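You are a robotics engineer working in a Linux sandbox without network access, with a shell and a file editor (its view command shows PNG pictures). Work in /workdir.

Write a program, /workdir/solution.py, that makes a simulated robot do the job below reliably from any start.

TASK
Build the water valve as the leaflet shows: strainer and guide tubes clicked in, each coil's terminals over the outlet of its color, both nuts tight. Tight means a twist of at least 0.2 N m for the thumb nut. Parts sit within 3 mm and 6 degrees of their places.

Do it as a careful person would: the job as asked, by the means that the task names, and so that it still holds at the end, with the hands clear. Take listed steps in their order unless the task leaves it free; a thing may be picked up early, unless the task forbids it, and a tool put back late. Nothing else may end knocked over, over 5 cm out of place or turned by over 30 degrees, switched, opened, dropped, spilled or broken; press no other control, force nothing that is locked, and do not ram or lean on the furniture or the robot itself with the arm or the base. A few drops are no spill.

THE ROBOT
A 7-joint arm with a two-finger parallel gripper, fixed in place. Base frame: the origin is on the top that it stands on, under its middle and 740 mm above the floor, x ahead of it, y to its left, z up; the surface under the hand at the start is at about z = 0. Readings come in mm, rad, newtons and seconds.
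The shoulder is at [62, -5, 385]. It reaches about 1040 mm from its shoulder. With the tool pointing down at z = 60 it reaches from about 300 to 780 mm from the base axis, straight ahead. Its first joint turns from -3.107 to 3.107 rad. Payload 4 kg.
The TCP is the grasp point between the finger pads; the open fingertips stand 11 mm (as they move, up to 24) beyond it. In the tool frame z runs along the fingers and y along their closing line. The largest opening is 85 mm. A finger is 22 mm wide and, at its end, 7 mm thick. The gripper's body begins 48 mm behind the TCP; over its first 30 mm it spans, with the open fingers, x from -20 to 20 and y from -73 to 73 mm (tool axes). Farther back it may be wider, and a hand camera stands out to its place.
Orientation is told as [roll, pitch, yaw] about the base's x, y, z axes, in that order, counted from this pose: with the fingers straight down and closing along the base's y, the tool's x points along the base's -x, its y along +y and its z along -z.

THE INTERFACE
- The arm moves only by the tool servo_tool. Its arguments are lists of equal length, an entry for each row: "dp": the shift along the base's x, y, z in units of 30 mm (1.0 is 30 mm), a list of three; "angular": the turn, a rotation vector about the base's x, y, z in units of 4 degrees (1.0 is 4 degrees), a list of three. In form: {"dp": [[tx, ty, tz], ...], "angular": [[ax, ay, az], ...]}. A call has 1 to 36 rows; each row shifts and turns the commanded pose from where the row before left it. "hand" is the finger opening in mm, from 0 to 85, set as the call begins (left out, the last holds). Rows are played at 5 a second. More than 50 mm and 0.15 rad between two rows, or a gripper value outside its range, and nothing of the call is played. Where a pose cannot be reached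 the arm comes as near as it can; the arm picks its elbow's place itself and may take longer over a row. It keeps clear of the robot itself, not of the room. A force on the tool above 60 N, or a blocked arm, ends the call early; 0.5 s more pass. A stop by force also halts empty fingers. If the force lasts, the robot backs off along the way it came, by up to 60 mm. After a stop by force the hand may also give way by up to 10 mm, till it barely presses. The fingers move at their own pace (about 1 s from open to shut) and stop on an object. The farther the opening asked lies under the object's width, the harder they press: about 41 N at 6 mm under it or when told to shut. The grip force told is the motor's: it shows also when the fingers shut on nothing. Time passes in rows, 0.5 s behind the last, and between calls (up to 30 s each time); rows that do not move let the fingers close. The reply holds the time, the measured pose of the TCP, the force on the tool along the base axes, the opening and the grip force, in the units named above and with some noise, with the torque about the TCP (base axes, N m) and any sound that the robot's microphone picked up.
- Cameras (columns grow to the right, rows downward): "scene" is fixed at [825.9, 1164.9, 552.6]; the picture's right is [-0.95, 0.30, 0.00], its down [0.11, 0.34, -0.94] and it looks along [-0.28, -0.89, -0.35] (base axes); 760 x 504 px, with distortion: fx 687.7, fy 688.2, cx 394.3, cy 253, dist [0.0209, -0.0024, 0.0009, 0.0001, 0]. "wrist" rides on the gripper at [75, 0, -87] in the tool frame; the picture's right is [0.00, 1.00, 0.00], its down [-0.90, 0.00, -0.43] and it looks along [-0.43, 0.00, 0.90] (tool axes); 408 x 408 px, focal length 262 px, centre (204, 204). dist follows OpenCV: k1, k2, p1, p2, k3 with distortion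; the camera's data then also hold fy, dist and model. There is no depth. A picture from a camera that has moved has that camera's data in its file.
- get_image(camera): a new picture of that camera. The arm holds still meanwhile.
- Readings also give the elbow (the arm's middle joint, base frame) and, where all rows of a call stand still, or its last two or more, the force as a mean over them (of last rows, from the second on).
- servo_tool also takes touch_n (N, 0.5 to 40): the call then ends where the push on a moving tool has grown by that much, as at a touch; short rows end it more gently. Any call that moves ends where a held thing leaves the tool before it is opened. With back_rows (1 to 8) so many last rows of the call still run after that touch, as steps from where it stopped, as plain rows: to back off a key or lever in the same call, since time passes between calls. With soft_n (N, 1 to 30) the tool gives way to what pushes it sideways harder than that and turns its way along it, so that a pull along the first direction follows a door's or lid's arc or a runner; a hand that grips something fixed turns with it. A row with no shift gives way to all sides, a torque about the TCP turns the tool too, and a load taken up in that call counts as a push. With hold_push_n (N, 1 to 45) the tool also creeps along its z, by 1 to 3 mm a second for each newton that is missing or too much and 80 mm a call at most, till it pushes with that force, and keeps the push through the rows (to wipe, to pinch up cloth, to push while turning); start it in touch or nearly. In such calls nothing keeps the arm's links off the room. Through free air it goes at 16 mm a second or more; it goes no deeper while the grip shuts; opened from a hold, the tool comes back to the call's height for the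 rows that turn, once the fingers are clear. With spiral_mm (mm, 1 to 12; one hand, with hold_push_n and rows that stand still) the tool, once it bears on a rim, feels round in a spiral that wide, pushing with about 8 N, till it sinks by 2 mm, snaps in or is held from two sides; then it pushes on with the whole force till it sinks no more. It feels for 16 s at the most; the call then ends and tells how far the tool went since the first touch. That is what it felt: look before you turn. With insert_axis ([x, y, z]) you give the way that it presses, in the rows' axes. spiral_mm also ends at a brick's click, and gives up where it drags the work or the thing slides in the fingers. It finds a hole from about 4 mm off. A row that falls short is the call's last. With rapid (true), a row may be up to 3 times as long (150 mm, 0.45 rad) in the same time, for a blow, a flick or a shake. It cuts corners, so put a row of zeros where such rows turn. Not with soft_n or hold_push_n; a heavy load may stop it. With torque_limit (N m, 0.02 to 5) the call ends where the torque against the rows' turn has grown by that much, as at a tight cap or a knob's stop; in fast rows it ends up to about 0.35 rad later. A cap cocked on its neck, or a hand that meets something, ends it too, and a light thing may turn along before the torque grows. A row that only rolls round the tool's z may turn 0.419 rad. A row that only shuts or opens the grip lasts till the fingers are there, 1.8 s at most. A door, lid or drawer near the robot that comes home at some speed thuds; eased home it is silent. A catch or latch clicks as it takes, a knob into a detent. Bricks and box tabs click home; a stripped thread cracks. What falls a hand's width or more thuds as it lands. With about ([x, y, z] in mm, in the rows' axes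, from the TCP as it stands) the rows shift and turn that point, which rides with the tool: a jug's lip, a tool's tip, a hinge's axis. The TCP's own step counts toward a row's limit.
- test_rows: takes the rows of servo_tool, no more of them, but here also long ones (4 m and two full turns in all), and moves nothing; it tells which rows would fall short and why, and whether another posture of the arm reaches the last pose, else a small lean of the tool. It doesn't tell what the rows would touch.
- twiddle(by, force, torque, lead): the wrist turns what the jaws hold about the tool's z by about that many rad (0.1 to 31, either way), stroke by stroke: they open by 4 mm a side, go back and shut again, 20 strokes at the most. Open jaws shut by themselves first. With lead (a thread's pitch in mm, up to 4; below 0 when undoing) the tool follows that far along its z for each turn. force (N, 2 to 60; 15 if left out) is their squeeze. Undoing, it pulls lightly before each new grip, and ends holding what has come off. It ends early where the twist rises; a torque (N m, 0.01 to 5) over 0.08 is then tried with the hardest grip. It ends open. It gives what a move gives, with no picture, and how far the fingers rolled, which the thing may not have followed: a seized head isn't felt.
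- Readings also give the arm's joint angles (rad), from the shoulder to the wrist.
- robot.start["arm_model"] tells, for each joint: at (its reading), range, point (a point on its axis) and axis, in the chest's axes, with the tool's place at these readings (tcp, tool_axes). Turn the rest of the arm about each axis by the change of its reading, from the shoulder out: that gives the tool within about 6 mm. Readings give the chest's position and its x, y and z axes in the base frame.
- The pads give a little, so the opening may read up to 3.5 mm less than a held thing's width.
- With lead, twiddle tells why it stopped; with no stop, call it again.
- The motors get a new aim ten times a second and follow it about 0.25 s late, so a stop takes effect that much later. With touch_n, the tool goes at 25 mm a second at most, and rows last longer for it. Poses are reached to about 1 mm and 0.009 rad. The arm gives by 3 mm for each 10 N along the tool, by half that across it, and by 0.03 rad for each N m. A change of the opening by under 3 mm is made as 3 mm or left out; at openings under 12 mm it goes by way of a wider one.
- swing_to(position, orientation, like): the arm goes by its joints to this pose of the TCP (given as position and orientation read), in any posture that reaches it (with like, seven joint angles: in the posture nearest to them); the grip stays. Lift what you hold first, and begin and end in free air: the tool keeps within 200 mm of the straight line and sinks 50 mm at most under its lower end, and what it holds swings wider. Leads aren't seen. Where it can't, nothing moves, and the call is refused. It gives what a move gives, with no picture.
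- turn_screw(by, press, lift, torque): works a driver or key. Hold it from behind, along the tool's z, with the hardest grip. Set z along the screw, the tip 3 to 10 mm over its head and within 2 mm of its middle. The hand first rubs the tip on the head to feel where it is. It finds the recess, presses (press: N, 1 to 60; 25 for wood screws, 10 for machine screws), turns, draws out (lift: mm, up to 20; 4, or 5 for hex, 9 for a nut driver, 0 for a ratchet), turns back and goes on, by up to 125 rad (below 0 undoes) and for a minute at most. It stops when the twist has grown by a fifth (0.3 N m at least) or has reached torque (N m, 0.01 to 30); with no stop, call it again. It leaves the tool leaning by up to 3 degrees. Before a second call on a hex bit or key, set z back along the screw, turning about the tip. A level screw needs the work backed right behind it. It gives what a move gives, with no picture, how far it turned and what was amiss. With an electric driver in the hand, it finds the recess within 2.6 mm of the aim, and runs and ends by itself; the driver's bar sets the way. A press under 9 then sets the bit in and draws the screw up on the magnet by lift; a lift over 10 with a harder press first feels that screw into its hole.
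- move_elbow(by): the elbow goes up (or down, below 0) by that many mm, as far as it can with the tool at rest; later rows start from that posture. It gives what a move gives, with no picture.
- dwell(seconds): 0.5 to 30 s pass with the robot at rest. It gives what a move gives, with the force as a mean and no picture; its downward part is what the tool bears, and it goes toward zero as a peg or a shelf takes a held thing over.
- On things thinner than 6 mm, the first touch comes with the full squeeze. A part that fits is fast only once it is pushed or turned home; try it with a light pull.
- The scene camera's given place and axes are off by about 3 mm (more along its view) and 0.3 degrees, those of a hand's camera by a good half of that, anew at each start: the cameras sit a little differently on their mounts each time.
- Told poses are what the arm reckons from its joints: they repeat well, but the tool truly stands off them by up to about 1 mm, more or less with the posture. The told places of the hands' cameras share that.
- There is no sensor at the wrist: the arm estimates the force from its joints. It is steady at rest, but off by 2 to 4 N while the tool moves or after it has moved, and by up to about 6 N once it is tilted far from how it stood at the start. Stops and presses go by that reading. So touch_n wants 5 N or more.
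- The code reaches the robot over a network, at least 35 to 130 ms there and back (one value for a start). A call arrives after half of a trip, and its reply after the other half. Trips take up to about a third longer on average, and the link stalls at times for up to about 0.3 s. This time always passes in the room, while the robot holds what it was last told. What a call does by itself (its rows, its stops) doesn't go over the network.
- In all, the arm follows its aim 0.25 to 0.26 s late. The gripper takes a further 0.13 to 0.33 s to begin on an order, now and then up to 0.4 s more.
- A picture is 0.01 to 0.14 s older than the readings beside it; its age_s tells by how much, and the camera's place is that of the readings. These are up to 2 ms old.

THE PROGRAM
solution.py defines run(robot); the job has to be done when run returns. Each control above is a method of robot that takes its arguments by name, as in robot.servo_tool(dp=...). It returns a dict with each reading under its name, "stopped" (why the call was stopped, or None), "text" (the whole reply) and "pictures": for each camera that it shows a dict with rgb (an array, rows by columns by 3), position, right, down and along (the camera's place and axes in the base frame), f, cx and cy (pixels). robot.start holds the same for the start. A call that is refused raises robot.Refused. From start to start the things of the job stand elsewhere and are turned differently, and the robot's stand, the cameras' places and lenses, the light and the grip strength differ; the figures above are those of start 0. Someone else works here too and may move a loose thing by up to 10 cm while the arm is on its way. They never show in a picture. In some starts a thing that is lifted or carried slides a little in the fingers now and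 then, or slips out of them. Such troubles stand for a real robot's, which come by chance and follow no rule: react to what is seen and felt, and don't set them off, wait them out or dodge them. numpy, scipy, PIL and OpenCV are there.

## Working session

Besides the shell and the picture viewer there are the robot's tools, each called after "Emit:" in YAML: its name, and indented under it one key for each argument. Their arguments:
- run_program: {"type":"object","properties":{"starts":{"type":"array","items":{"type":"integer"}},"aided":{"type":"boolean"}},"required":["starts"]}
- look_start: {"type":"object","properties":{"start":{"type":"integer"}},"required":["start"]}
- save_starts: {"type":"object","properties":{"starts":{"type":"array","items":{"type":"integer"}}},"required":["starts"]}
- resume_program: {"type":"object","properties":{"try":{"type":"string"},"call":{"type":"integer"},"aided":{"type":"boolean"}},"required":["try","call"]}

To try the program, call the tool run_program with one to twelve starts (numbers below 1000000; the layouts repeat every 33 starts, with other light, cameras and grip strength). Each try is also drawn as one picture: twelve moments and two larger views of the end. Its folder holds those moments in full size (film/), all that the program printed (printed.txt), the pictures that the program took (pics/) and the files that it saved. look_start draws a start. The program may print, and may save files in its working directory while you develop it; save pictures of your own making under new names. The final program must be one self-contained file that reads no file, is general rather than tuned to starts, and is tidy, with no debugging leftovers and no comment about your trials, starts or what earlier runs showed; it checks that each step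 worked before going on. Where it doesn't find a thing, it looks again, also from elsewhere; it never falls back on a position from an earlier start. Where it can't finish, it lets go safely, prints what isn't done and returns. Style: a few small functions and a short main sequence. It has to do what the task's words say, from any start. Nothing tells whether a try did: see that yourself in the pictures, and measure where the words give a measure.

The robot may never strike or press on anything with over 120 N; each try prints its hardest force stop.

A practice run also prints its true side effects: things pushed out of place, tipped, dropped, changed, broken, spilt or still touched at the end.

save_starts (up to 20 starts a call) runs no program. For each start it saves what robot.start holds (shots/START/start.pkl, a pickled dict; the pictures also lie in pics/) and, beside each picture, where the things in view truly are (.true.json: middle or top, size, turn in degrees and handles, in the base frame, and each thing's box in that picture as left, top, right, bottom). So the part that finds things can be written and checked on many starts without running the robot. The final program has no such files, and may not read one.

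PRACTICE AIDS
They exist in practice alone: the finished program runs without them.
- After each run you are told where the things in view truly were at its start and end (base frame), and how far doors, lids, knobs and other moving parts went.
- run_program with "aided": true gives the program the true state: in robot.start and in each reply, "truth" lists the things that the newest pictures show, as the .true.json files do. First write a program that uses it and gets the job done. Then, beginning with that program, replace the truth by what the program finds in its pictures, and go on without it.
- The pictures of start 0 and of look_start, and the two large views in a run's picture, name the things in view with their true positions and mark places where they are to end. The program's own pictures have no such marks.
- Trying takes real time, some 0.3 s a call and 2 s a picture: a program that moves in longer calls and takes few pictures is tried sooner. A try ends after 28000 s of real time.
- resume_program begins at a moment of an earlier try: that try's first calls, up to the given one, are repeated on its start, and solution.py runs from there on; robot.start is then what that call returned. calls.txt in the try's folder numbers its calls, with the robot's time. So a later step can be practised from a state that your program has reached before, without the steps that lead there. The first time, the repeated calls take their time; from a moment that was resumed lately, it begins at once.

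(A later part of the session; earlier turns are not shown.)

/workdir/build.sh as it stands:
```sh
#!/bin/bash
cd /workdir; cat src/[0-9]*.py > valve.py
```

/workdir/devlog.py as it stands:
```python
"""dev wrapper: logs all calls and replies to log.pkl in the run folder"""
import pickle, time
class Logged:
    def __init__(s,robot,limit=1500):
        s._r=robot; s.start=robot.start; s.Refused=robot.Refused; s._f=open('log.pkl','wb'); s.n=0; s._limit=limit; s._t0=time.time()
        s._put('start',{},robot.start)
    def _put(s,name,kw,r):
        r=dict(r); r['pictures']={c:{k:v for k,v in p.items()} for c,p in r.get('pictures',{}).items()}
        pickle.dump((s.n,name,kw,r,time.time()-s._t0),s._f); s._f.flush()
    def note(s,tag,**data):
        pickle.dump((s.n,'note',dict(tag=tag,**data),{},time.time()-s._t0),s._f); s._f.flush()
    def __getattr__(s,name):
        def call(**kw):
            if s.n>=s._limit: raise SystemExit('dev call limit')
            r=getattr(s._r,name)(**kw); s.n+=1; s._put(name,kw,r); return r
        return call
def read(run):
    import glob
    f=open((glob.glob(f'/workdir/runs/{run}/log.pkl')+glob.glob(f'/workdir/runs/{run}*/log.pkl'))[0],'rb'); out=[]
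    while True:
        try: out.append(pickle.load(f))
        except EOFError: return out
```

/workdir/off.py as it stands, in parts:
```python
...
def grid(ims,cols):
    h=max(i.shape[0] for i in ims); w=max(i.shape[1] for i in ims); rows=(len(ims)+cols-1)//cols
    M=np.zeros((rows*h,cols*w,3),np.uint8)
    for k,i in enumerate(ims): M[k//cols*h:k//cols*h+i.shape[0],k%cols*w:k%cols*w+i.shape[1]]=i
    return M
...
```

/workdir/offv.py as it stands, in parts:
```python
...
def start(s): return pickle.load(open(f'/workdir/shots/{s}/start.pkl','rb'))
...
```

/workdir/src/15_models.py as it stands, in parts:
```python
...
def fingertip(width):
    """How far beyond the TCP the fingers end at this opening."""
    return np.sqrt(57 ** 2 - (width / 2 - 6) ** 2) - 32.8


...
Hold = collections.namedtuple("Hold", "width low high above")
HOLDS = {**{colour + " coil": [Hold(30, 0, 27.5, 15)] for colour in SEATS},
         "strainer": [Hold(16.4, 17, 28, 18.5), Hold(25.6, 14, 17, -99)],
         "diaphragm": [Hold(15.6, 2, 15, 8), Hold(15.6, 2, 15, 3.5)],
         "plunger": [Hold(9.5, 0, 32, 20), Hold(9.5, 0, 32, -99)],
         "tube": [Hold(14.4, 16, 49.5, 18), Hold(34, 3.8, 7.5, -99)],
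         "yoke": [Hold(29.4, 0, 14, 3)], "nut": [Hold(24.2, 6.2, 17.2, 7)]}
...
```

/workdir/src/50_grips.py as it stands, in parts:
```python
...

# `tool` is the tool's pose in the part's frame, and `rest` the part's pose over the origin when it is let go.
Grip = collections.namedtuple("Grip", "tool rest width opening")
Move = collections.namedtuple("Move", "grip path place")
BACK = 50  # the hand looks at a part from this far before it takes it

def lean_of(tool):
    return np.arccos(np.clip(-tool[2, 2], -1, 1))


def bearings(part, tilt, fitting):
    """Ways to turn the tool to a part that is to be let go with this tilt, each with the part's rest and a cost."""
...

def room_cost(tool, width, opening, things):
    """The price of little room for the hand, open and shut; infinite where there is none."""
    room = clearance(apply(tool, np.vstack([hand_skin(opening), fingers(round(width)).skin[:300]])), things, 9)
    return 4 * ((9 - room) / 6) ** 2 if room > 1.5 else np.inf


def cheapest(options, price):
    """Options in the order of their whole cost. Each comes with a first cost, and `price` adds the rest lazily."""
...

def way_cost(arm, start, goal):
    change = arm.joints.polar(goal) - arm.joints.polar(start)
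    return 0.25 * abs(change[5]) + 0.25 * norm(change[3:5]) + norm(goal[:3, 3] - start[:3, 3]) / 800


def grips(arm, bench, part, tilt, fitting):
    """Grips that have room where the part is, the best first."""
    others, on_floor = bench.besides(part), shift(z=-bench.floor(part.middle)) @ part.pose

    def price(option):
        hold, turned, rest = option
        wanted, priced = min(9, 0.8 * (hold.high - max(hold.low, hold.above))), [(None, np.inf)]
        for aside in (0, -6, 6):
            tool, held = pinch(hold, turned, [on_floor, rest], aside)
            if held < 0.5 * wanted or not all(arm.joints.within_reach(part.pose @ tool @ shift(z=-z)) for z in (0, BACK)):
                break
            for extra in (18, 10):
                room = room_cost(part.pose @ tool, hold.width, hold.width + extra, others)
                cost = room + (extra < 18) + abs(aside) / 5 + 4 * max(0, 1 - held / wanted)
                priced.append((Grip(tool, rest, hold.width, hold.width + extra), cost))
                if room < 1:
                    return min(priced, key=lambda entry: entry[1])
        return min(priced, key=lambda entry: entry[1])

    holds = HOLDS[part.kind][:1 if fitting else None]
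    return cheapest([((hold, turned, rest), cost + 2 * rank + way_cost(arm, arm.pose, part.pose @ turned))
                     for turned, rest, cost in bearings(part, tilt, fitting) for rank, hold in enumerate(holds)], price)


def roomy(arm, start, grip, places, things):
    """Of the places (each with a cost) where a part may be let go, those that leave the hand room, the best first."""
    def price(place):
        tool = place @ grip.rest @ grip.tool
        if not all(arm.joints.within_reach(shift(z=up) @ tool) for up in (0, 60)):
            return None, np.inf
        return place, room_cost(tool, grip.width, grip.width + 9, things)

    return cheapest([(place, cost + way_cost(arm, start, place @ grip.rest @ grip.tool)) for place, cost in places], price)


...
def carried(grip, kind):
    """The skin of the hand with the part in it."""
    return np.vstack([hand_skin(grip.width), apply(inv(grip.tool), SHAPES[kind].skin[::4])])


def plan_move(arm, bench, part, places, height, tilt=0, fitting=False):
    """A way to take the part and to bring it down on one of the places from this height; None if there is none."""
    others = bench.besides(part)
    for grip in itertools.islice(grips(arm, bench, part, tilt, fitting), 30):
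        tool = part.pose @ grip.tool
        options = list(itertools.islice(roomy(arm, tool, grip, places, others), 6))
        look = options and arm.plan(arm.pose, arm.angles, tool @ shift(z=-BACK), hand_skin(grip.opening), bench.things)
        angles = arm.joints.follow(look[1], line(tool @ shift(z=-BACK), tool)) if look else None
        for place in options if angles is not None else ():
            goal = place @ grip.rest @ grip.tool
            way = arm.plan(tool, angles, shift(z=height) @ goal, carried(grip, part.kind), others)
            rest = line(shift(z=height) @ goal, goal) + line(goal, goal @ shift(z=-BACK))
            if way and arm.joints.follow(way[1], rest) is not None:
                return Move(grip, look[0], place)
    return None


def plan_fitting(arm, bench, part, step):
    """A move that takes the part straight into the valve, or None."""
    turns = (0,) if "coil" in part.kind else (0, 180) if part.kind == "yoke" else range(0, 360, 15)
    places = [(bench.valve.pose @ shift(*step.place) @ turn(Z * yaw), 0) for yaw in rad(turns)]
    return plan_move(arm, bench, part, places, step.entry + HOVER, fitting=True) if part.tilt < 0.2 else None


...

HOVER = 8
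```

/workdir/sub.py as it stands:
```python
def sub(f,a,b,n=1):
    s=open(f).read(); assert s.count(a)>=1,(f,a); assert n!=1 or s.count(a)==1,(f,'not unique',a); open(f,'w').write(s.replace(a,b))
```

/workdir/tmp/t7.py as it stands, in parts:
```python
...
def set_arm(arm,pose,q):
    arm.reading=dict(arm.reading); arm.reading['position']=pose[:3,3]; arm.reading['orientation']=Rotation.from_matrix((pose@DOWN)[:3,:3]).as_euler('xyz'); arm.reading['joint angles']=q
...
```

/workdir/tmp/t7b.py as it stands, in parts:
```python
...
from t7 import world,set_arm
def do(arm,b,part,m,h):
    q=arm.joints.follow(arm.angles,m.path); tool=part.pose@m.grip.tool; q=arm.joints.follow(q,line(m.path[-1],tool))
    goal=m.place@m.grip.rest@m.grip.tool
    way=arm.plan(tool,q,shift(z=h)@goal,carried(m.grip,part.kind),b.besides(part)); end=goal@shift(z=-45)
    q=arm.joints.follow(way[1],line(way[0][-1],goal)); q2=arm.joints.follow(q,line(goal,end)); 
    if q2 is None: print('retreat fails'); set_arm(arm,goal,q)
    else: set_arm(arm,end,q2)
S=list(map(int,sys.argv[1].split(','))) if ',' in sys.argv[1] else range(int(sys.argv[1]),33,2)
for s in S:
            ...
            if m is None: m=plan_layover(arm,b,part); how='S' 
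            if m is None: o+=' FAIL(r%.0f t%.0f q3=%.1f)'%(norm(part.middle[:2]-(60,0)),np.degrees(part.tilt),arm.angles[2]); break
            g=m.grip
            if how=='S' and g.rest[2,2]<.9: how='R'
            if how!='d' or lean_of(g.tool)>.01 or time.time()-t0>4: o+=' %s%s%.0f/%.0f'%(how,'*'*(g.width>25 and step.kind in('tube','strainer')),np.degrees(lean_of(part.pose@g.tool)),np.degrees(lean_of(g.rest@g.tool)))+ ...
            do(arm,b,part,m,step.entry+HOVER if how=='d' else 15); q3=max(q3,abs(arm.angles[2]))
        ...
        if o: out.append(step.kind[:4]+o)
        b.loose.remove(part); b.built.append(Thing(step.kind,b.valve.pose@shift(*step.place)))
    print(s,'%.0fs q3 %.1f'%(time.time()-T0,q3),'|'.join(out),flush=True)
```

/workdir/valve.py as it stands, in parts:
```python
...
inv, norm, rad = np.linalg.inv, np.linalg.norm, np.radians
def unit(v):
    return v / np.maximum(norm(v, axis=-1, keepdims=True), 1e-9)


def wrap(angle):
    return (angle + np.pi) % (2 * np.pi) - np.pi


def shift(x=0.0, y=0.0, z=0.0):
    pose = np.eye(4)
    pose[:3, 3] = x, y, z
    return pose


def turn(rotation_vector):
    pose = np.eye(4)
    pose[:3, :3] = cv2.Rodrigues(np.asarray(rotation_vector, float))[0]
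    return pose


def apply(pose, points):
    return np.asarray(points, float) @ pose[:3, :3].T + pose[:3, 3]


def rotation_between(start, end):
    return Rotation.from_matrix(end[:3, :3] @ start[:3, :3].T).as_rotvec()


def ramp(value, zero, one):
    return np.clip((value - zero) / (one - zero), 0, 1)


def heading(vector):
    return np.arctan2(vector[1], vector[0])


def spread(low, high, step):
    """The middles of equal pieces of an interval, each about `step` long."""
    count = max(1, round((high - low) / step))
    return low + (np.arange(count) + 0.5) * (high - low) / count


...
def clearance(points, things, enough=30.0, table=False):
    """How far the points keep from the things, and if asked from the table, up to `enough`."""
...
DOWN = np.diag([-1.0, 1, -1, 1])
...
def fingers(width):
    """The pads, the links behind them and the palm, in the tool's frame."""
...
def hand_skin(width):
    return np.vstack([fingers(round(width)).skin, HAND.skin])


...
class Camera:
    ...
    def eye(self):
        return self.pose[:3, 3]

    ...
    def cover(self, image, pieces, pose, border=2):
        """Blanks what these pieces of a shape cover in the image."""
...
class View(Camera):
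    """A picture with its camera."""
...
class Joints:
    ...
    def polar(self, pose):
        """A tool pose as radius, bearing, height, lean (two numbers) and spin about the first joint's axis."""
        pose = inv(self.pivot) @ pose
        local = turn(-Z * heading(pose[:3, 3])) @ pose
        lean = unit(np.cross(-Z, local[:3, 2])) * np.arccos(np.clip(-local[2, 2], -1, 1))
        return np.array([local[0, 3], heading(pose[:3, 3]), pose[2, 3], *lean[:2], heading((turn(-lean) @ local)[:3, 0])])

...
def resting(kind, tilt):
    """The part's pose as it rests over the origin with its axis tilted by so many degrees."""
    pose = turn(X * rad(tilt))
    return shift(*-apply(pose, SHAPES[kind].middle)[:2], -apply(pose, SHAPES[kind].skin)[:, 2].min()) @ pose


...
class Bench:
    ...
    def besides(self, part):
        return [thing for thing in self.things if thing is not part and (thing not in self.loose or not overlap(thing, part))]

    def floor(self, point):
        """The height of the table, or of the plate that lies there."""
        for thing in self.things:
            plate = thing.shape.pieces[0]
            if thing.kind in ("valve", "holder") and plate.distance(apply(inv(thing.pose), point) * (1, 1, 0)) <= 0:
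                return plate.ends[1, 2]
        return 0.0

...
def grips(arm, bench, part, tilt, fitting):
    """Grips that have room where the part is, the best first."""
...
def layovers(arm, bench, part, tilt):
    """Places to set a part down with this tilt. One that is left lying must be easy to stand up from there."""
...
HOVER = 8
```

View /workdir/runs/009_start9/film.png

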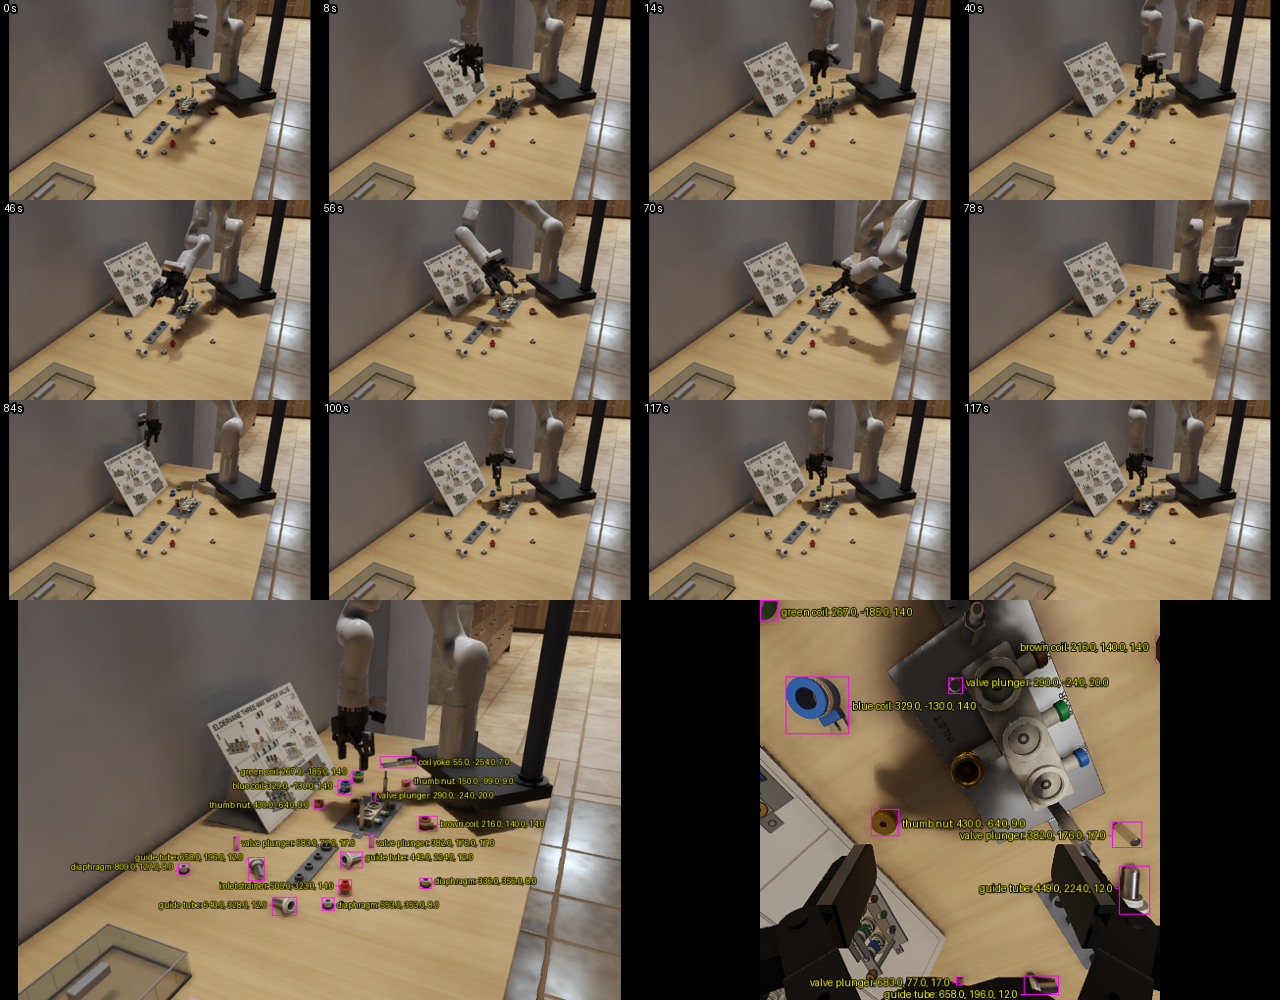

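```bash
cd /workdir
cat > src/30_arm.py <<'E'


# ---------------------------------------------------------------- the arm

class Trouble(Exception):
    """A step that did not work."""


def line(start, goal, step=40.0):
    """Poses along a straight line, one row apart."""
    way, rotation = goal[:3, 3] - start[:3, 3], rotation_between(start, goal)
    count = int(max(norm(way) / step, norm(rotation) / 0.13)) + 1
    return [shift(*start[:3, 3] + way * t) @ turn(rotation * t) @ shift(*-start[:3, 3]) @ start
            for t in np.arange(1, count + 1) / count]


def raised(pose, height):
    return shift(z=height) @ pose


def lean_of(tool):
    return np.arccos(np.clip(-tool[2, 2], -1, 1))


class Joints:
    """Foretells what the arm's joints do."""

    def __init__(self, start):
        model, chest = start["arm_model"], np.array(start["chest position"])
        self.points, self.axes = model["point"] + chest, unit(np.array(model["axis"]))
        self.zero, self.limits = np.array(model["at"]), np.array(model["range"])
        self.tool = shift(*model["tcp"] + chest) @ turn(Rotation.from_matrix(model["tool_axes"]).inv().as_rotvec())
        self.shoulder = np.append(self.points[0, :2], self.points[1, 2])
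        self.wrist = apply(inv(self.tool), self.points[5])

    def forward(self, angles):
        """The tool's pose, and a point and the axis of each joint."""
        pose, points, axes = np.eye(4), [], []
        for point, axis, angle in zip(self.points, self.axes, angles - self.zero):
            points.append(pose[:3, :3] @ point + pose[:3, 3])
            axes.append(pose[:3, :3] @ axis)
            hinge = turn(axis * angle)
            hinge[:3, 3] = point - hinge[:3, :3] @ point
            pose = pose @ hinge
        return pose @ self.tool, np.array(points), np.array(axes)

    def within_reach(self, pose):
        return 249 < norm(apply(pose, self.wrist) - self.shoulder) < 724

    def rough(self, pose):
        """A first guess of the joint angles for a pose."""
        bearing = heading(apply(pose, self.wrist) - self.shoulder)
        upright = turn(unit(np.cross(Z, pose[:3, 2])) * lean_of(pose)) @ pose
        return np.array([bearing, 0.7, 0, 1.7, 0, 0.7, wrap(heading(upright[:3, 0]) - bearing)])

    def correct(self, angles, goal, ease=np.ones(7), wish=np.zeros(7)):
        """A step of the joints toward the goal, as like `wish` as may be, and how far off the goal was."""
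        pose, points, axes = self.forward(angles)
        slopes = np.hstack([np.cross(axes, pose[:3, 3] - points) / 300, axes])
        error = np.append((goal[:3, 3] - pose[:3, 3]) / 300, rotation_between(pose, goal))
        eased = slopes * ease[:, None]
        return wish + eased @ np.linalg.solve(slopes.T @ eased + 1e-4 * np.eye(6), error - wish @ slopes), norm(error)

    def posture(self, goal):
        """Joint angles for a pose, with the elbow up and the forearm hardly twisted; None if there are none."""
        angles, twists = self.rough(goal), np.array([0, 0, 1, 0, 1, 0, 0])
        for _ in range(25):
            step, error = self.correct(angles, goal, 9 - 8 * twists, -0.4 * angles * twists)
            angles = wrap(angles + step / max(1, 2 * abs(step).max()))
            if abs(step).max() < 0.003:
                break
        return angles if error < 0.01 and self.allows(angles, 0.12) else None

    def allows(self, angles, margin=0.02):
        margins = np.where(np.arange(7) == 3, 0.005, margin)
        return ((angles > self.limits[:, 0] + margins) & (angles < self.limits[:, 1] - margins)).all()

    def follow(self, angles, path):
        """The angles after the tool has gone along the path; None if it can't."""
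        for goal in path if angles is not None else ():
            for _ in range(3):
                step, error = self.correct(angles, goal)
                angles = angles + step
            if error > 0.01 or not self.allows(angles):
                return None
        return angles

    def swings(self, first, last, skin, things, room):
        """The postures at which to halt on the joints' straight way, so that no swing bulges; None if it isn't clear."""
        count = 12 * int(max(abs(last - first) / (0.7, 0.7, 0.7, 0.7, 1.5, 1, 3)) + 1)
        postures, places = np.linspace(first, last, count + 1), []
        for angles in postures:
            pose, points, _ = self.forward(angles)
            places.append(pose[:3, 3])
            if (clearance(apply(pose, skin), things, table=True) < room
                    or clearance(np.linspace(*points[[3, 5]], 9), things, 70) < 65):
                return None
        for stride in (count, count // 2, count // 3, count // 4):
            legs = [np.array(places[start:start + stride + 1]) for start in range(0, count, stride)]
            if all(norm(np.cross(leg - leg[0], unit(leg[-1] - leg[0])), axis=1).max() < 150
                   and leg[:, 2].min() > leg[[0, -1], 2].min() - 35 for leg in legs):
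                return postures[stride::stride]
        return None

    def plan(self, start, angles, goal, skin, things):
        """A clear way for a hand with this skin: rows up, swings across, rows down, and the angles at its end."""
        for height in (0, 110, 150, 200, 260, 340):
            up, over = raised(start, max(0, height - start[2, 3])), raised(goal, max(10, height - goal[2, 3]))
            rise, sink = line(start, up) if height > start[2, 3] else [], line(over, goal)
            room = min(clearance(apply(pose, skin), things, 26, table=True) for pose in (up, over)) - 2
            first, last = (self.follow(angles, rise), self.posture(over)) if room > 10 else (None, None)
            end = self.follow(last, sink)
            if first is not None and end is not None and all(clearance(apply(pose, skin), things) > 0 for pose in rise + sink):
                halts = self.swings(first, last, skin, things, room)
                if halts is not None:
                    return Way(rise, [(self.forward(halt)[0], halt) for halt in halts[:-1]] + [(over, last)], sink, end)
        return None


Way = collections.namedtuple("Way", "rise swings sink angles")


class Arm:
    """The robot with its latest readings."""

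    def __init__(self, robot):
        self.robot, self.reading, self.joints = robot, robot.start, Joints(robot.start)
        self.offset = np.eye(4)
        self.heard = ""

    @property
    def pose(self):
        rotation = Rotation.from_euler("xyz", self.reading["orientation"]).as_rotvec()
        return shift(*self.reading["position"]) @ turn(rotation) @ DOWN

    @property
    def width(self):
        return self.reading["width"]

    @property
    def angles(self):
        return np.array(self.reading["joint angles"])

    def call(self, control, **arguments):
        try:
            self.reading = getattr(self.robot, control)(**arguments)
        except self.robot.Refused as refusal:
            raise Trouble(f"{control} was refused: {refusal}") from refusal
        self.heard += self.reading["text"]
        return self.reading["stopped"]

    def play(self, path, **options):
        """Moves through the poses, one to a row. Returns why it was stopped, or None."""
        steps = list(zip([self.pose] + path, path))
        return self.call("servo_tool", dp=[((b[:3, 3] - a[:3, 3]) / 30).tolist() for a, b in steps],
                         angular=[(rotation_between(a, b) / rad(4)).tolist() for a, b in steps], **options)

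    def move(self, goal, **options):
        return self.play(line(self.pose, goal), **options)

    def set_fingers(self, width):
        self.move(self.pose, hand=float(width))

    def expect(self, pose, stopped):
        if stopped or norm(self.pose[:3, 3] - pose[:3, 3]) > 6 or norm(rotation_between(self.pose, pose)) > 0.06:
            raise Trouble(f"the hand did not get where it was sent ({stopped or 'it fell short'})")

    def plan(self, goal, skin, things):
        return self.joints.plan(self.pose, self.angles, goal, skin, things)

    def travel(self, way, **options):
        """Goes the planned way; the options are for its last rows."""
        if way is None:
            raise Trouble("there is no clear way for the hand")
        if way.rise:
            self.expect(way.rise[-1], self.play(way.rise))
        for pose, angles in way.swings:
            orientation = Rotation.from_matrix((pose @ DOWN)[:3, :3]).as_euler("xyz")
            self.expect(pose, self.call("swing_to", position=pose[:3, 3].tolist(), orientation=orientation.tolist(),
                                        like=angles.tolist()))
        self.expect(way.sink[-1], self.play(way.sink, **options))

    def view(self, picture=None):
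        view = View(picture or self.robot.get_image(camera="wrist")["pictures"]["wrist"])
        view.pose = view.pose @ self.offset
        view.cover(view.free, fingers(round(self.width)).pieces, self.pose)
        return view
E
python3 - <<'E'
from sub import sub
f='src/50_grips.py'
sub(f,'''def lean_of(tool):
    return np.arccos(np.clip(-tool[2, 2], -1, 1))


''','')
sub(f,'''    change = arm.joints.polar(goal) - arm.joints.polar(start)
    return 0.25 * abs(change[5]) + 0.25 * norm(change[3:5]) + norm(goal[:3, 3] - start[:3, 3]) / 800''','''    before, after = arm.joints.rough(start), arm.joints.rough(goal)
    return 0.25 * abs(after - before).max() + 0.1 * abs(after[6]) + norm(goal[:3, 2:] - start[:3, 2:], axis=0) @ (0.25, 0.001)''')
sub(f,'''        tool = part.pose @ grip.tool
        options = list(itertools.islice(roomy(arm, tool, grip, places, others), 6))
        look = options and arm.plan(arm.pose, arm.angles, tool @ shift(z=-BACK), hand_skin(grip.opening), bench.things)
        angles = arm.joints.follow(look[1], line(tool @ shift(z=-BACK), tool)) if look else None
        for place in options if angles is not None else ():
            goal = place @ grip.rest @ grip.tool
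            way = arm.plan(tool, angles, shift(z=height) @ goal, carried(grip, part.kind), others)
            rest = line(shift(z=height) @ goal, goal) + line(goal, goal @ shift(z=-BACK))
            if way and arm.joints.follow(way[1], rest) is not None:
                return Move(grip, look[0], place)''','''        tool = part.pose @ grip.tool
        options = list(itertools.islice(roomy(arm, tool, grip, places, others), 6))
        look = options and arm.plan(tool @ shift(z=-BACK), hand_skin(grip.opening), bench.things)
        angles = arm.joints.follow(look.angles, line(tool @ shift(z=-BACK), tool)) if look else None
        for place in options if angles is not None else ():
            goal = place @ grip.rest @ grip.tool
            way = arm.joints.plan(tool, angles, raised(goal, height), carried(grip, part.kind), others)
            rest = line(raised(goal, height), goal) + line(goal, goal @ shift(z=-BACK))
            if way and arm.joints.follow(way.angles, rest) is not None:
                return Move(grip, look, place)''')
sub(f,'"grip path place"','"grip way place"')
sub(f,'shift(z=up) @ tool','raised(tool, up)')
f='tmp/t7b.py'
s=open(f).read(); a=s.index('def do('); b=s.index('S=list')
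open(f,'w').write(s[:a]+'''SW=[]
def do(arm,b,part,m,h):
    tool=part.pose@m.grip.tool; q=arm.joints.follow(m.way.angles,line(m.way.sink[-1],tool))
    goal=m.place@m.grip.rest@m.grip.tool
    way=arm.joints.plan(tool,q,raised(goal,h),carried(m.grip,part.kind),b.besides(part)); end=goal@shift(z=-BACK)
    SW.extend([(len(m.way.swings),abs(m.way.angles-arm.angles).max()),(len(way.swings),abs(way.angles-q).max())])
    set_arm(arm,end,arm.joints.follow(way.angles,line(way.sink[-1],goal)+line(goal,end)))
'''+s[b:].replace("print(s,'%.0fs q3 %.1f'%(time.time()-T0,q3)","n,dq=np.sum(SW,0); SW.clear(); print(s,'%.0fs sw %.0fs'%(time.time()-T0,n*.8+2.85*dq)"))
E
sh build.sh
(timeout 560 python3 tmp/t7b.py 0 > tmp/o1 2>&1 &) ; timeout 560 python3 tmp/t7b.py 1 > tmp/o2 2>&1; sleep 5; cat tmp/o1 tmp/o2
```

```text
0 63s sw 106s diap d5/5|tube S48/55|tube S48/55|tube R2/2 S48/55 FAIL(r473 t0 q3=-0.3)|blue FAIL(r395 t0 q3=-0.3)|gree FAIL(r206 t0 q3=-0.3)|brow FAIL(r516 t0 q3=-0.3)|yoke FAIL(r259 t0 q3=-0.3)|nut FAIL(r374 t0 q3=-0.3)|nut FAIL(r380 t0 q3=-0.3)
2 65s sw 122s plun d20/20|tube S36/70|tube S48/55|tube R*32/32 S33/70 FAIL(r525 t0 q3=-0.0)|blue FAIL(r436 t0 q3=-0.0)|gree FAIL(r160 t0 q3=-0.0)|brow FAIL(r414 t0 q3=-0.0)|yoke FAIL(r260 t0 q3=-0.0)|nut FAIL(r309 t0 q3=-0.0)|nut FAIL(r154 t0 q3=-0.0)
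4 12s sw 152s tube S48/55|tube S48/55|tube S48/55|blue d10/10|brow d25/25
6 36s sw 158s diap d10/10|plun d10/10|tube S48/55|tube S33/70 FAIL(r568 t0 q3=0.0)|tube FAIL(r577 t103 q3=0.0)|blue S5/5(6s)
8 27s sw 153s diap d10/10|plun d10/10(15s)|tube S43/60|tube S48/55|tube S48/55
10 15s sw 175s tube S43/60|tube R3/3 S48/55|tube S48/55|blue S15/15|yoke d5/5
12 130s sw 103s plun S65/65(73s)|tube S43/60|tube R2/2 S48/55 FAIL(r508 t0 q3=-0.1)|tube FAIL(r757 t103 q3=-0.1)|blue FAIL(r287 t0 q3=-0.1)|gree FAIL(r336 t0 q3=-0.1)|brow FAIL(r156 t0 q3=-0.1)|yoke FAIL(r449 t0 q3=-0.1)|nut FAIL(r229 t0 q3=-0.1)
14 27s sw 167s tube S36/70 FAIL(r566 t0 q3=0.0)|tube R12/12 S48/55|tube R17/8 S48/55|brow d10/10
16 13s sw 164s tube S48/55|tube R2/2 S33/70|tube S48/55|gree d5/5
18 18s sw 148s diap d15/15|tube S43/60|tube R7/7 S48/55|tube S48/55|blue d20/20|nut d5/5(4s)
20 85s sw 60s stra d0/0(6s)|diap d5/5|tube S48/55 FAIL(r483 t0 q3=-0.2)|tube FAIL(r587 t103 q3=-0.2)|tube FAIL(r747 t103 q3=-0.2)|blue FAIL(r499 t0 q3=-0.2)|gree FAIL(r382 t0 q3=-0.2)|brow FAIL(r500 t0 q3=-0.2)|yoke FAIL(r319 t0 q3=-0.2)|nut FAIL(r448 t0 q3=-0.2)|nut FAIL(r434 t0 q3=-0.2)
22 18s sw 193s diap d15/15|plun d15/15|tube R2/2 S48/55|tube R2/2 S48/55|tube S48/55|blue S20/20
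1 16s sw 169s tube R2/2 S48/55|tube S43/60|tube S48/55|brow d25/25
3 78s sw 153s plun FAIL(r293 t0 q3=-0.0)|tube S48/55|tube S48/55|tube S48/55|blue d25/25
5 31s sw 170s diap d5/5|tube S48/55|tube S48/55|tube R2/2 S48/55 FAIL(r478 t0 q3=-0.2)|blue S5/5(7s)
7 25s sw 167s stra S*47/65|tube S48/55|tube S48/55|tube R2/2 S38/65 FAIL(r490 t0 q3=0.1)|blue d5/5
9 28s sw 173s diap d10/10|plun d5/5(8s)|plun S0/0 S0/0 S0/0 S0/0|tube S36/70|tube S36/70|tube S38/65 FAIL(r564 t0 q3=0.0)|brow d10/10|nut d25/25
11 27s sw 147s stra d20/20|plun d25/25|tube S48/55 FAIL(r546 t0 q3=0.1)|tube R*32/13 S48/55|tube S48/55
13 66s sw 114s stra d5/5(8s)|tube S36/70|tube S36/70|tube R22/17 S48/55 FAIL(r501 t0 q3=-0.1)|blue FAIL(r453 t0 q3=-0.1)|gree FAIL(r434 t0 q3=-0.1)|brow FAIL(r391 t0 q3=-0.1)|yoke FAIL(r282 t0 q3=-0.1)|nut FAIL(r437 t0 q3=-0.1)|nut FAIL(r473 t0 q3=-0.1)
15 20s sw 181s stra d10/10|diap d15/15|plun S20/70|tube S33/70 d5/5|tube S48/55|tube R22/22 S43/60
17 89s sw 123s stra R*0/0 S*60/50|plun d0/0(15s)|tube S*36/65|tube S48/55 d5/5(5s)|tube R17/17 S48/55 FAIL(r472 t0 q3=-0.3)|blue FAIL(r417 t0 q3=-0.3)|gree FAIL(r425 t0 q3=-0.3)|brow FAIL(r329 t0 q3=-0.3)|yoke FAIL(r240 t0 q3=-0.3)|nut FAIL(r457 t0 q3=-0.3)|nut FAIL(r452 t0 q3=-0.3)
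19 21s sw 179s plun S20/70|tube S36/70|tube S48/55|tube R2/2 S48/55|blue S25/25|gree S20/20|yoke FAIL(r734 t0 q3=0.0)
21 39s sw 165s stra S*47/65|plun d20/20|tube R27/27 S53/50|tube S43/60 FAIL(r565 t0 q3=0.0)|tube S36/70(5s)
23 16s sw 151s tube S32/70|tube S43/60|tube S43/60|yoke d10/10
25 22s sw 160s tube R3/3 S48/55|tube S50/55|tube S36/70|blue S15/15|nut d5/5
27 48s sw 107s plun d5/5|plun d20/20|tube R2/2 S38/65|tube S48/55 FAIL(r542 t0 q3=-0.0)|tube FAIL(r285 t103 q3=-0.0)|blue FAIL(r762 t0 q3=-0.0)|gree FAIL(r799 t0 q3=-0.0)|brow FAIL(r753 t0 q3=-0.0)|yoke d25/25
```

```bash
cd /workdir && cat > tmp/why.py <<'E'
from offv import *
import collections
def why_plan(J,start,angles,goal,skin,things):
    out=[]
    for height in (0,110,150,200,260,340):
        up,over=raised(start,max(0,height-start[2,3])),raised(goal,max(10,height-goal[2,3]))
        rise,sink=line(start,up) if height>start[2,3] else [],line(over,goal)
        room=min(clearance(apply(p,skin),things,26,table=True) for p in (up,over))-2
        first,last=J.follow(angles,rise),J.posture(over)
        hit=lambda P:{t.kind for p in P for t in things if clearance(apply(p,skin),[t])<=0}
        r='rise' if first is None else 'posture' if last is None else 'sink' if J.follow(last,sink) is None else 'room%s'%hit([up,over]) if room<=10 else 'hit%s%s'%(hit(rise),hit(sink)) if hit(rise+sink) else 'swing' if J.swings(first,last,skin,things,room) is None else 'ok'
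        out.append(r)
    return ' '.join(out)
def why(arm,b,part,places,height,tilt=0,fitting=False):
    others=b.besides(part); C=collections.Counter()
    for grip in itertools.islice(grips(arm,b,part,tilt,fitting),12):
        tool=part.pose@grip.tool; opts=list(itertools.islice(roomy(arm,tool,grip,places,others),2))
        if not opts: C['noput']+=1; continue
        look=arm.plan(tool@shift(z=-BACK),hand_skin(grip.opening),b.things)
        if not look: C['look '+why_plan(arm.joints,arm.pose,arm.angles,tool@shift(z=-BACK),hand_skin(grip.opening),b.things)]+=1; continue
        a=arm.joints.follow(look.angles,line(tool@shift(z=-BACK),tool))
        if a is None: C['appr']+=1; continue
        for place in opts: C['way '+why_plan(arm.joints,tool,a,raised(place@grip.rest@grip.tool,height),carried(grip,part.kind),others)]+=1
    return dict(C)
E
python3 - <<'E'
from sub import sub
sub('/workdir/tmp/t7b.py',"arm.angles[2]); break","arm.angles[2]); o+=WHY(arm,b,part,step); break")
sub('/workdir/tmp/t7b.py',"SW=[]","""SW=[]
from why import why
def WHY(arm,b,part,step):
    if len(sys.argv)<3: return ''
    turns=(0,) if 'coil' in part.kind else (0,180) if part.kind=='yoke' else range(0,360,15)
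    print(s,part.kind,apply(inv(b.valve.pose),part.middle).round(),'q',arm.angles.round(2),'\\n  fit',why(arm,b,part,[(b.valve.pose@shift(*step.place)@turn(Z*y),0) for y in rad(turns)],step.entry+HOVER,fitting=True),'\\n  lay',why(arm,b,part,list(layovers(arm,b,part,0)),15),flush=True)
    return ' STOP'""")
sub('/workdir/tmp/t7b.py',"        b.loose.remove","        if 'STOP' in o: break\n        b.loose.remove")
E
(timeout 560 python3 tmp/t7b.py 0,2,6,14,19 w > tmp/o1 2>&1 &) ; timeout 560 python3 tmp/t7b.py 3,5,7,20, w > tmp/o2 2>&1;timeout 560 python3 tmp/t7b.py 3,5,7,20 w > tmp/o2 2>&1; sleep 5; cat tmp/o1 tmp/o2
```

```text
0 tube [-270. -180.   25.] q [-0.23  1.29 -0.26  2.43  0.75 -1.09  0.72] 
  fit {'look swing swing rise rise rise rise': 12} 
  lay {'look swing swing rise rise rise rise': 12}
0 28s sw 106s diap d5/5|tube S48/55|tube S48/55|tube R2/2 S48/55 FAIL(r473 t0 q3=-0.3) STOP
2 tube [-180. -120.   25.] q [ 1.78  1.56 -0.02  2.34 -0.71 -1.81 -0.48] 
  fit {'look swing swing rise rise rise rise': 12} 
  lay {'look swing swing rise rise rise rise': 12}
2 29s sw 122s plun d20/20|tube S36/70|tube S48/55|tube R*32/32 S33/70 FAIL(r525 t0 q3=-0.0) STOP
6 tube [-300.  -90.   25.] q [-0.12  1.53  0.01  2.3  -0.39 -1.85 -0.27] 
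  fit {'look swing swing swing rise rise rise': 12} 
  lay {'look swing swing swing rise rise rise': 12}
6 28s sw 92s diap d10/10|plun d10/10|tube S48/55|tube S33/70 FAIL(r568 t0 q3=0.0) STOP
14 tube [-360.  -90.   25.] q [-0.34  1.56  0.01  2.33  0.09 -1.97  0.05] 
  fit {'look swing swing rise rise rise rise': 12} 
  lay {'look swing swing rise rise rise rise': 12}
14 22s sw 59s tube S36/70 FAIL(r566 t0 q3=0.0) STOP
19 yoke [272.  12.   7.] q [-0.29  0.82  0.    1.56 -0.    0.76  2.64] 
  fit {} 
  lay {}
19 17s sw 170s plun S20/70|tube S36/70|tube S48/55|tube R2/2 S48/55|blue S25/25|gree S20/20|yoke FAIL(r734 t0 q3=0.0) STOP
3 plunger [31. 27. 20.] q [-0.58  0.59 -0.    2.46  0.    0.09 -1.  ] 
  fit {} 
  lay {}
3 133s sw 30s plun FAIL(r293 t0 q3=-0.0) STOP
5 tube [-270. -180.   25.] q [-0.13  1.28 -0.19  2.44  0.74 -1.17  0.65] 
  fit {'look swing swing rise rise rise rise': 12} 
  lay {'look swing swing rise rise rise rise': 12}
5 27s sw 114s diap d5/5|tube S48/55|tube S48/55|tube R2/2 S48/55 FAIL(r478 t0 q3=-0.2) STOP
7 tube [-300.  -90.   25.] q [ 1.19  1.44  0.1   2.36 -0.94 -1.38 -0.65] 
  fit {'look swing swing swing rise rise rise': 12} 
  lay {'look swing swing swing rise rise rise': 12}
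7 28s sw 118s stra S*47/65|tube S48/55|tube S48/55|tube R2/2 S38/65 FAIL(r490 t0 q3=0.1) STOP
20 tube [-270. -180.   25.] q [-0.08  1.28 -0.17  2.44  0.73 -1.2   0.62] 
  fit {'look swing swing rise rise rise rise': 12} 
  lay {'look swing swing rise rise rise rise': 12}
20 26s sw 60s stra d0/0(6s)|diap d5/5|tube S48/55 FAIL(r483 t0 q3=-0.2) STOP
```

```bash
cd /workdir && python3 - <<'E'
from sub import sub
f='src/30_arm.py'
sub(f,'''    def within_reach(self, pose):
        return 249 < norm(apply(pose, self.wrist) - self.shoulder) < 724
''','''    def stretch(self, pose):
        return norm(apply(pose, self.wrist) - self.shoulder)

    def within_reach(self, pose):
        return 249 < self.stretch(pose) < 726

    def column(self, pose, height):
        """Poses one row apart from this one up to a height, drawn aside where the arm's reach calls for it."""
        poses = []
        for lift in np.linspace(0, height - pose[2, 3], int((height - pose[2, 3]) / 25) + 2)[1:]:
            x, y, z = apply(pose, self.wrist) + Z * lift - self.shoulder
            radius = np.sqrt(np.clip(x * x + y * y, 249 ** 2 - z * z, 726 ** 2 - z * z))
            poses.append(shift(*np.array([x, y]) * (radius / np.hypot(x, y) - 1), lift) @ pose)
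        return poses
''')
sub(f,'''            up, over = raised(start, max(0, height - start[2, 3])), raised(goal, max(10, height - goal[2, 3]))
            rise, sink = line(start, up) if height > start[2, 3] else [], line(over, goal)
''','''            rise = self.column(start, height) if height > start[2, 3] else []
            over, *sink = *self.column(goal, max(height, goal[2, 3] + 10))[::-1], goal
            up = rise[-1] if rise else start
''')
sub('src/15_models.py','Hold(9.5, 0, 32, 20), Hold(9.5, 0, 32, -99)','Hold(9.5, 0, 32, 20), Hold(9.5, 0, 32, 26.5), Hold(9.5, 0, 32, -99)')
f='src/50_grips.py'
s=open(f).read(); a=s.index('# `tool` is'); b=s.index('def room_cost'); c=s.index('def way_cost'); d=s.index('def roomy')
s=s[:a]+'''# In the part's frame, `take` is the tool's pose as the fingers close and `tool` its pose once they hold.
# `rest` is the part's pose over the origin when it is let go.
Grip = collections.namedtuple("Grip", "take tool rest width opening")
Move = collections.namedtuple("Move", "grip way place")
BACK = 50  # the hand looks at a part from this far before it takes it
HOVER = 8  # and at the valve when the part is this far from going in


def bearings(part, tilt, fitting):
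    """Ways to turn the tool to a part that is to be let go with this tilt, each with a cost.

    The tool spins about the part's axis and leans about the closing line. The yoke may also roll into the grip.
    """
    spins = (0, 180) if part.kind == "yoke" or fitting and "coil" in part.kind else range(0, 360, 15)
    leans = range(-30, 31, 5) if fitting else range(-175, 181, 5)
    rolls = (0, -5, 5, -12, 12, -20, 20) if part.kind == "yoke" else (0,)
    for spin, lean, roll in itertools.product(rad(spins), rad(leans), rad(rolls)):
        spun = shift(z=9) @ turn(X * roll) @ shift(z=-9) @ turn(Z * spin)
        taking = part.pose @ spun @ turn(Y * lean) @ DOWN
        if lean_of(taking) < rad(66) and abs(taking[2, 1]) < 0.55:
            rest = resting(part.kind, tilt) @ turn(Z * np.copysign(np.pi / 2, lean)) if tilt else np.eye(4)
            both = np.array([lean_of(taking), lean_of(rest @ turn(Y * lean) @ DOWN)])
            if both[1] < rad(71):
                cost = 1.5 * both.sum() + 2 * both @ both + 6 * abs(taking[2, 1]) + 6 * abs(roll)
                yield (spun, spin, lean, rest), taking, cost


@functools.cache
def pinch(hold, lean, floors, aside):
    """The leaning tool's pose that has most of the hold between the pads, and the length that it holds.

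    The hand stays above the `floors`, each given as the bottom row of a pose of the part over it.
    """
    turned, tip = turn(Y * lean) @ DOWN, fingertip(hold.width)
    skin, pad = apply(turned, hand_skin(hold.width + 10)), apply(turned, fingers(round(hold.width)).pieces[0].hull)
    x, depth, z = (grid.ravel() for grid in np.meshgrid(np.arange(-8, 9, 2), np.arange(0, 10, 1.0),
                                                        np.arange(hold.low - 8, hold.high + 1)))
    origins = Z * z[:, None] - apply(turned, np.stack([x, 0 * x, tip - depth], 1))
    gap = np.min([origins @ up + height + (skin @ up).min() for *up, height in floors], axis=0)
    free = (origins[:, 2] + pad[:, 2].min() > hold.above - 0.01) & (gap > 0.5)
    axis = (Z * spread(hold.low, hold.high, 1)[:, None] - origins[:, None]) @ turned[:3, :3]
    inside = np.minimum(11 - abs(axis[..., 0]), np.minimum(tip - axis[..., 2] + 2, axis[..., 2] - tip + 37))
    held = ramp(inside, 1.5, 4).mean(1) * (hold.high - hold.low) * free
    best = np.argmax(np.minimum(held, 16) - 0.6 * abs(x - aside) - 2 * ramp(gap, 3, 0) - 100 * ~free)
    return shift(*origins[best]) @ turned, held[best]


'''+s[b:c]+'''def way_cost(arm, start, goal):
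    """The price of the way from start to goal, and of an awkward posture there."""
    before, after, stretch = arm.joints.rough(start), arm.joints.rough(goal), arm.joints.stretch(goal)
    return (0.25 * abs(after - before).max() + norm(goal[:3, 2:] - start[:3, 2:], axis=0) @ (0.25, 0.001)
            + 0.1 * abs(after[6]) + ramp(stretch, 330, 250) * lean_of(goal))


def grips(arm, bench, part, tilt, fitting):
    """Grips that have room where the part is, the best first."""
    others, on_floor = bench.besides(part), raised(part.pose, -bench.floor(part.middle))

    def price(option):
        hold, (spun, spin, lean, rest) = option
        floors = tuple(tuple(pose[2].round(2)) for pose in (on_floor @ spun, rest))
        wanted, priced = min(9, 0.8 * (hold.high - max(hold.low, hold.above))), [(None, np.inf)]
        for aside, extra in itertools.product((0, -6, 6), (18, 8)):
            tool, held = pinch(hold, lean, floors, aside)
            taking = part.pose @ spun @ tool
            if held < 0.5 * wanted or not all(arm.joints.within_reach(taking @ shift(z=-z)) for z in (0, BACK)):
                break
            room = room_cost(taking, hold.width, hold.width + extra, others)
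            grip = Grip(spun @ tool, turn(Z * spin) @ tool, rest @ turn(-Z * spin), hold.width, hold.width + extra)
            priced.append((grip, room + (extra < 18) + abs(aside) / 5 + 4 * max(0, 1 - held / wanted)))
            if room < 1:
                break
        return min(priced, key=lambda entry: entry[1])

    holds = list(enumerate(HOLDS[part.kind][:1 if fitting else None]))
    return cheapest([((hold, bearing), cost + 2 * rank + way_cost(arm, arm.pose, taking))
                     for bearing, taking, cost in bearings(part, tilt, fitting) for rank, hold in holds], price)


'''+s[d:]
s=s.replace('\n\nHOVER = 8\n','')
open(f,'w').write(s)
sub(f,'''    for grip in itertools.islice(grips(arm, bench, part, tilt, fitting), 30):
        tool = part.pose @ grip.tool
        options = list(itertools.islice(roomy(arm, tool, grip, places, others), 6))
        look = options and arm.plan(''','''    pairs = ((grip, list(itertools.islice(roomy(arm, part.pose @ grip.take, grip, places, others), 6)))
             for grip in itertools.islice(grips(arm, bench, part, tilt, fitting), 200))
    for grip, options in itertools.islice((pair for pair in pairs if pair[1]), 25):
        tool = part.pose @ grip.take
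        look = arm.plan(''')
sub(f,'''    turns = (0,) if "coil" in part.kind else (0, 180) if part.kind == "yoke" else range(0, 360, 15)
''','''    turns = (0,) if "coil" in part.kind else (0, 180) if part.kind == "yoke" else range(0, 360, 15)
''')
sub('tmp/t7b.py','tool=part.pose@m.grip.tool','tool=part.pose@m.grip.take')
sub('tmp/t7b.py','lean_of(part.pose@g.tool)','lean_of(part.pose@g.take)')
sub('tmp/why.py','tool=part.pose@grip.tool','tool=part.pose@grip.take')
sub('tmp/why.py','''        up,over=raised(start,max(0,height-start[2,3])),raised(goal,max(10,height-goal[2,3]))
        rise,sink=line(start,up) if height>start[2,3] else [],line(over,goal)
''','''        rise = J.column(start, height) if height > start[2, 3] else []
        over, *sink = *J.column(goal, max(height, goal[2, 3] + 10))[::-1], goal
        up = rise[-1] if rise else start
''')
E
sh build.sh
(timeout 560 python3 tmp/t7b.py 0 w > tmp/o1 2>&1 &) ; timeout 560 python3 tmp/t7b.py 1 w > tmp/o2 2>&1; sleep 15; cat tmp/o1 tmp/o2 | sed 's/tube S[34][0-9]\/[567][05]|//g'
```

```text
0 15s sw 165s diap d5/5|tube R2/2 S48/55|gree d10/10
2 15s sw 167s plun d20/20|tube R*32/32 S33/70|gree d30/30|nut d20/20
4 12s sw 152s blue d10/10|brow d25/25
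6 15s sw 171s diap d10/10|plun d10/10|tube S33/70
8 23s sw 148s diap d10/10|plun d5/5(11s)|tube S48/55
10 16s sw 177s tube R3/3 S48/55|blue S15/15|yoke d5/5
12 26s sw 173s plun d25/25(11s)|tube R2/2 S48/55|tube R15/2 S48/55|brow S20/20|nut d5/5
14 16s sw 152s tube R17/8 S48/55|brow d10/10
16 14s sw 154s tube S58/45|tube R2/2 S33/70|gree d5/5
18 20s sw 147s diap d15/15|tube R7/7 S48/55|blue d20/20|nut d5/5(5s)
20 20s sw 165s stra d0/0(6s)|diap d5/5|tube S41/65
22 17s sw 180s diap d15/15|plun d15/15|tube R2/2 S48/55|tube R2/2 S48/55|blue S20/20
24 15s sw 163s plun d25/25|tube R2/2 S33/70|tube S53/50|nut d10/10
26 23s sw 178s plun d0/0(4s)|tube R*2/2 S33/70|tube R16/7 S38/65|tube R7/7 S48/55|brow d20/20|nut d15/15|nut d5/5
28 26s sw 181s plun d0/0(10s)|tube R*27/27 S53/50|nut d25/25|nut S40/40
30 72s sw 166s diap d15/15|plun S5/5(59s)|tube R2/2 S48/55|tube R2/2 S48/55|tube R*37/37 S48/55
32 21s sw 165s diap d10/10|tube R*2/2 S48/55|tube S50/55|tube R27/27 S48/55
1 15s sw 165s tube R2/2 S48/55|brow d25/25
3 22s sw 150s plun d20/20(9s)|blue d25/25
5 15s sw 176s diap d5/5|tube R2/2 S48/55
7 13s sw 174s stra S*47/65|tube R2/2 S38/65|blue d5/5
9 19s sw 183s diap d10/10|plun d5/5(5s)|plun d10/10|tube S43/60 d10/10|brow d10/10|nut d25/25
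11 13s sw 143s stra d15/15|plun d20/20|tube R*32/13 S48/55|tube S48/55
13 20s sw 173s stra d5/5(6s)|tube R22/17 S48/55|blue d5/5
15 16s sw 169s stra d10/10|diap d15/15|plun S20/70|tube R22/22 S43/60
17 tube [-210.  -90.   25.] q [-1.33  1.44 -0.32  1.29 -0.54  1.27  2.6 ] 
  fit {"look room{'leaflet', 'valve'} hit{'leaflet', 'valve'}set() hit{'leaflet', 'valve'}set() hit{'leaflet', 'valve'}set() hit{'leaflet', 'valve'}set() hit{'leaflet', 'valve'}set()": 11, 'look posture posture posture posture posture posture': 1} 
  lay {"look room{'leaflet', 'valve'} hit{'leaflet', 'valve'}set() hit{'leaflet', 'valve'}set() hit{'leaflet', 'valve'}set() hit{'leaflet', 'valve'}set() hit{'leaflet', 'valve'}set()": 11, 'look posture posture posture posture posture posture': 1}
17 46s sw 75s stra R*0/0 S*60/50|plun d0/0(11s)|tube S*36/65 FAIL(r445 t0 q3=-0.3) STOP
19 17s sw 191s plun S20/70|tube S53/50|tube R2/2 S48/55|blue S25/25|gree S20/20
21 16s sw 180s stra S*47/65|plun d20/20|tube R27/27 S63/40|tube S48/55
23 19s sw 154s yoke d10/10
25 22s sw 161s tube R3/3 S53/50|blue d30/30|nut d5/5
27 18s sw 187s plun d5/5|plun d20/20|tube R2/2 S38/65|blue d10/10|gree S15/15|brow d10/10
29 plunger [-69.  18.  20.] q [-0.03  0.65  0.    2.16 -0.    0.33  0.28] 
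  fit {} 
  lay {}
29 138s sw 25s plun FAIL(r456 t0 q3=0.0) STOP
31 16s sw 163s tube R2/2 S48/55|blue S0/0|gree d20/20
```

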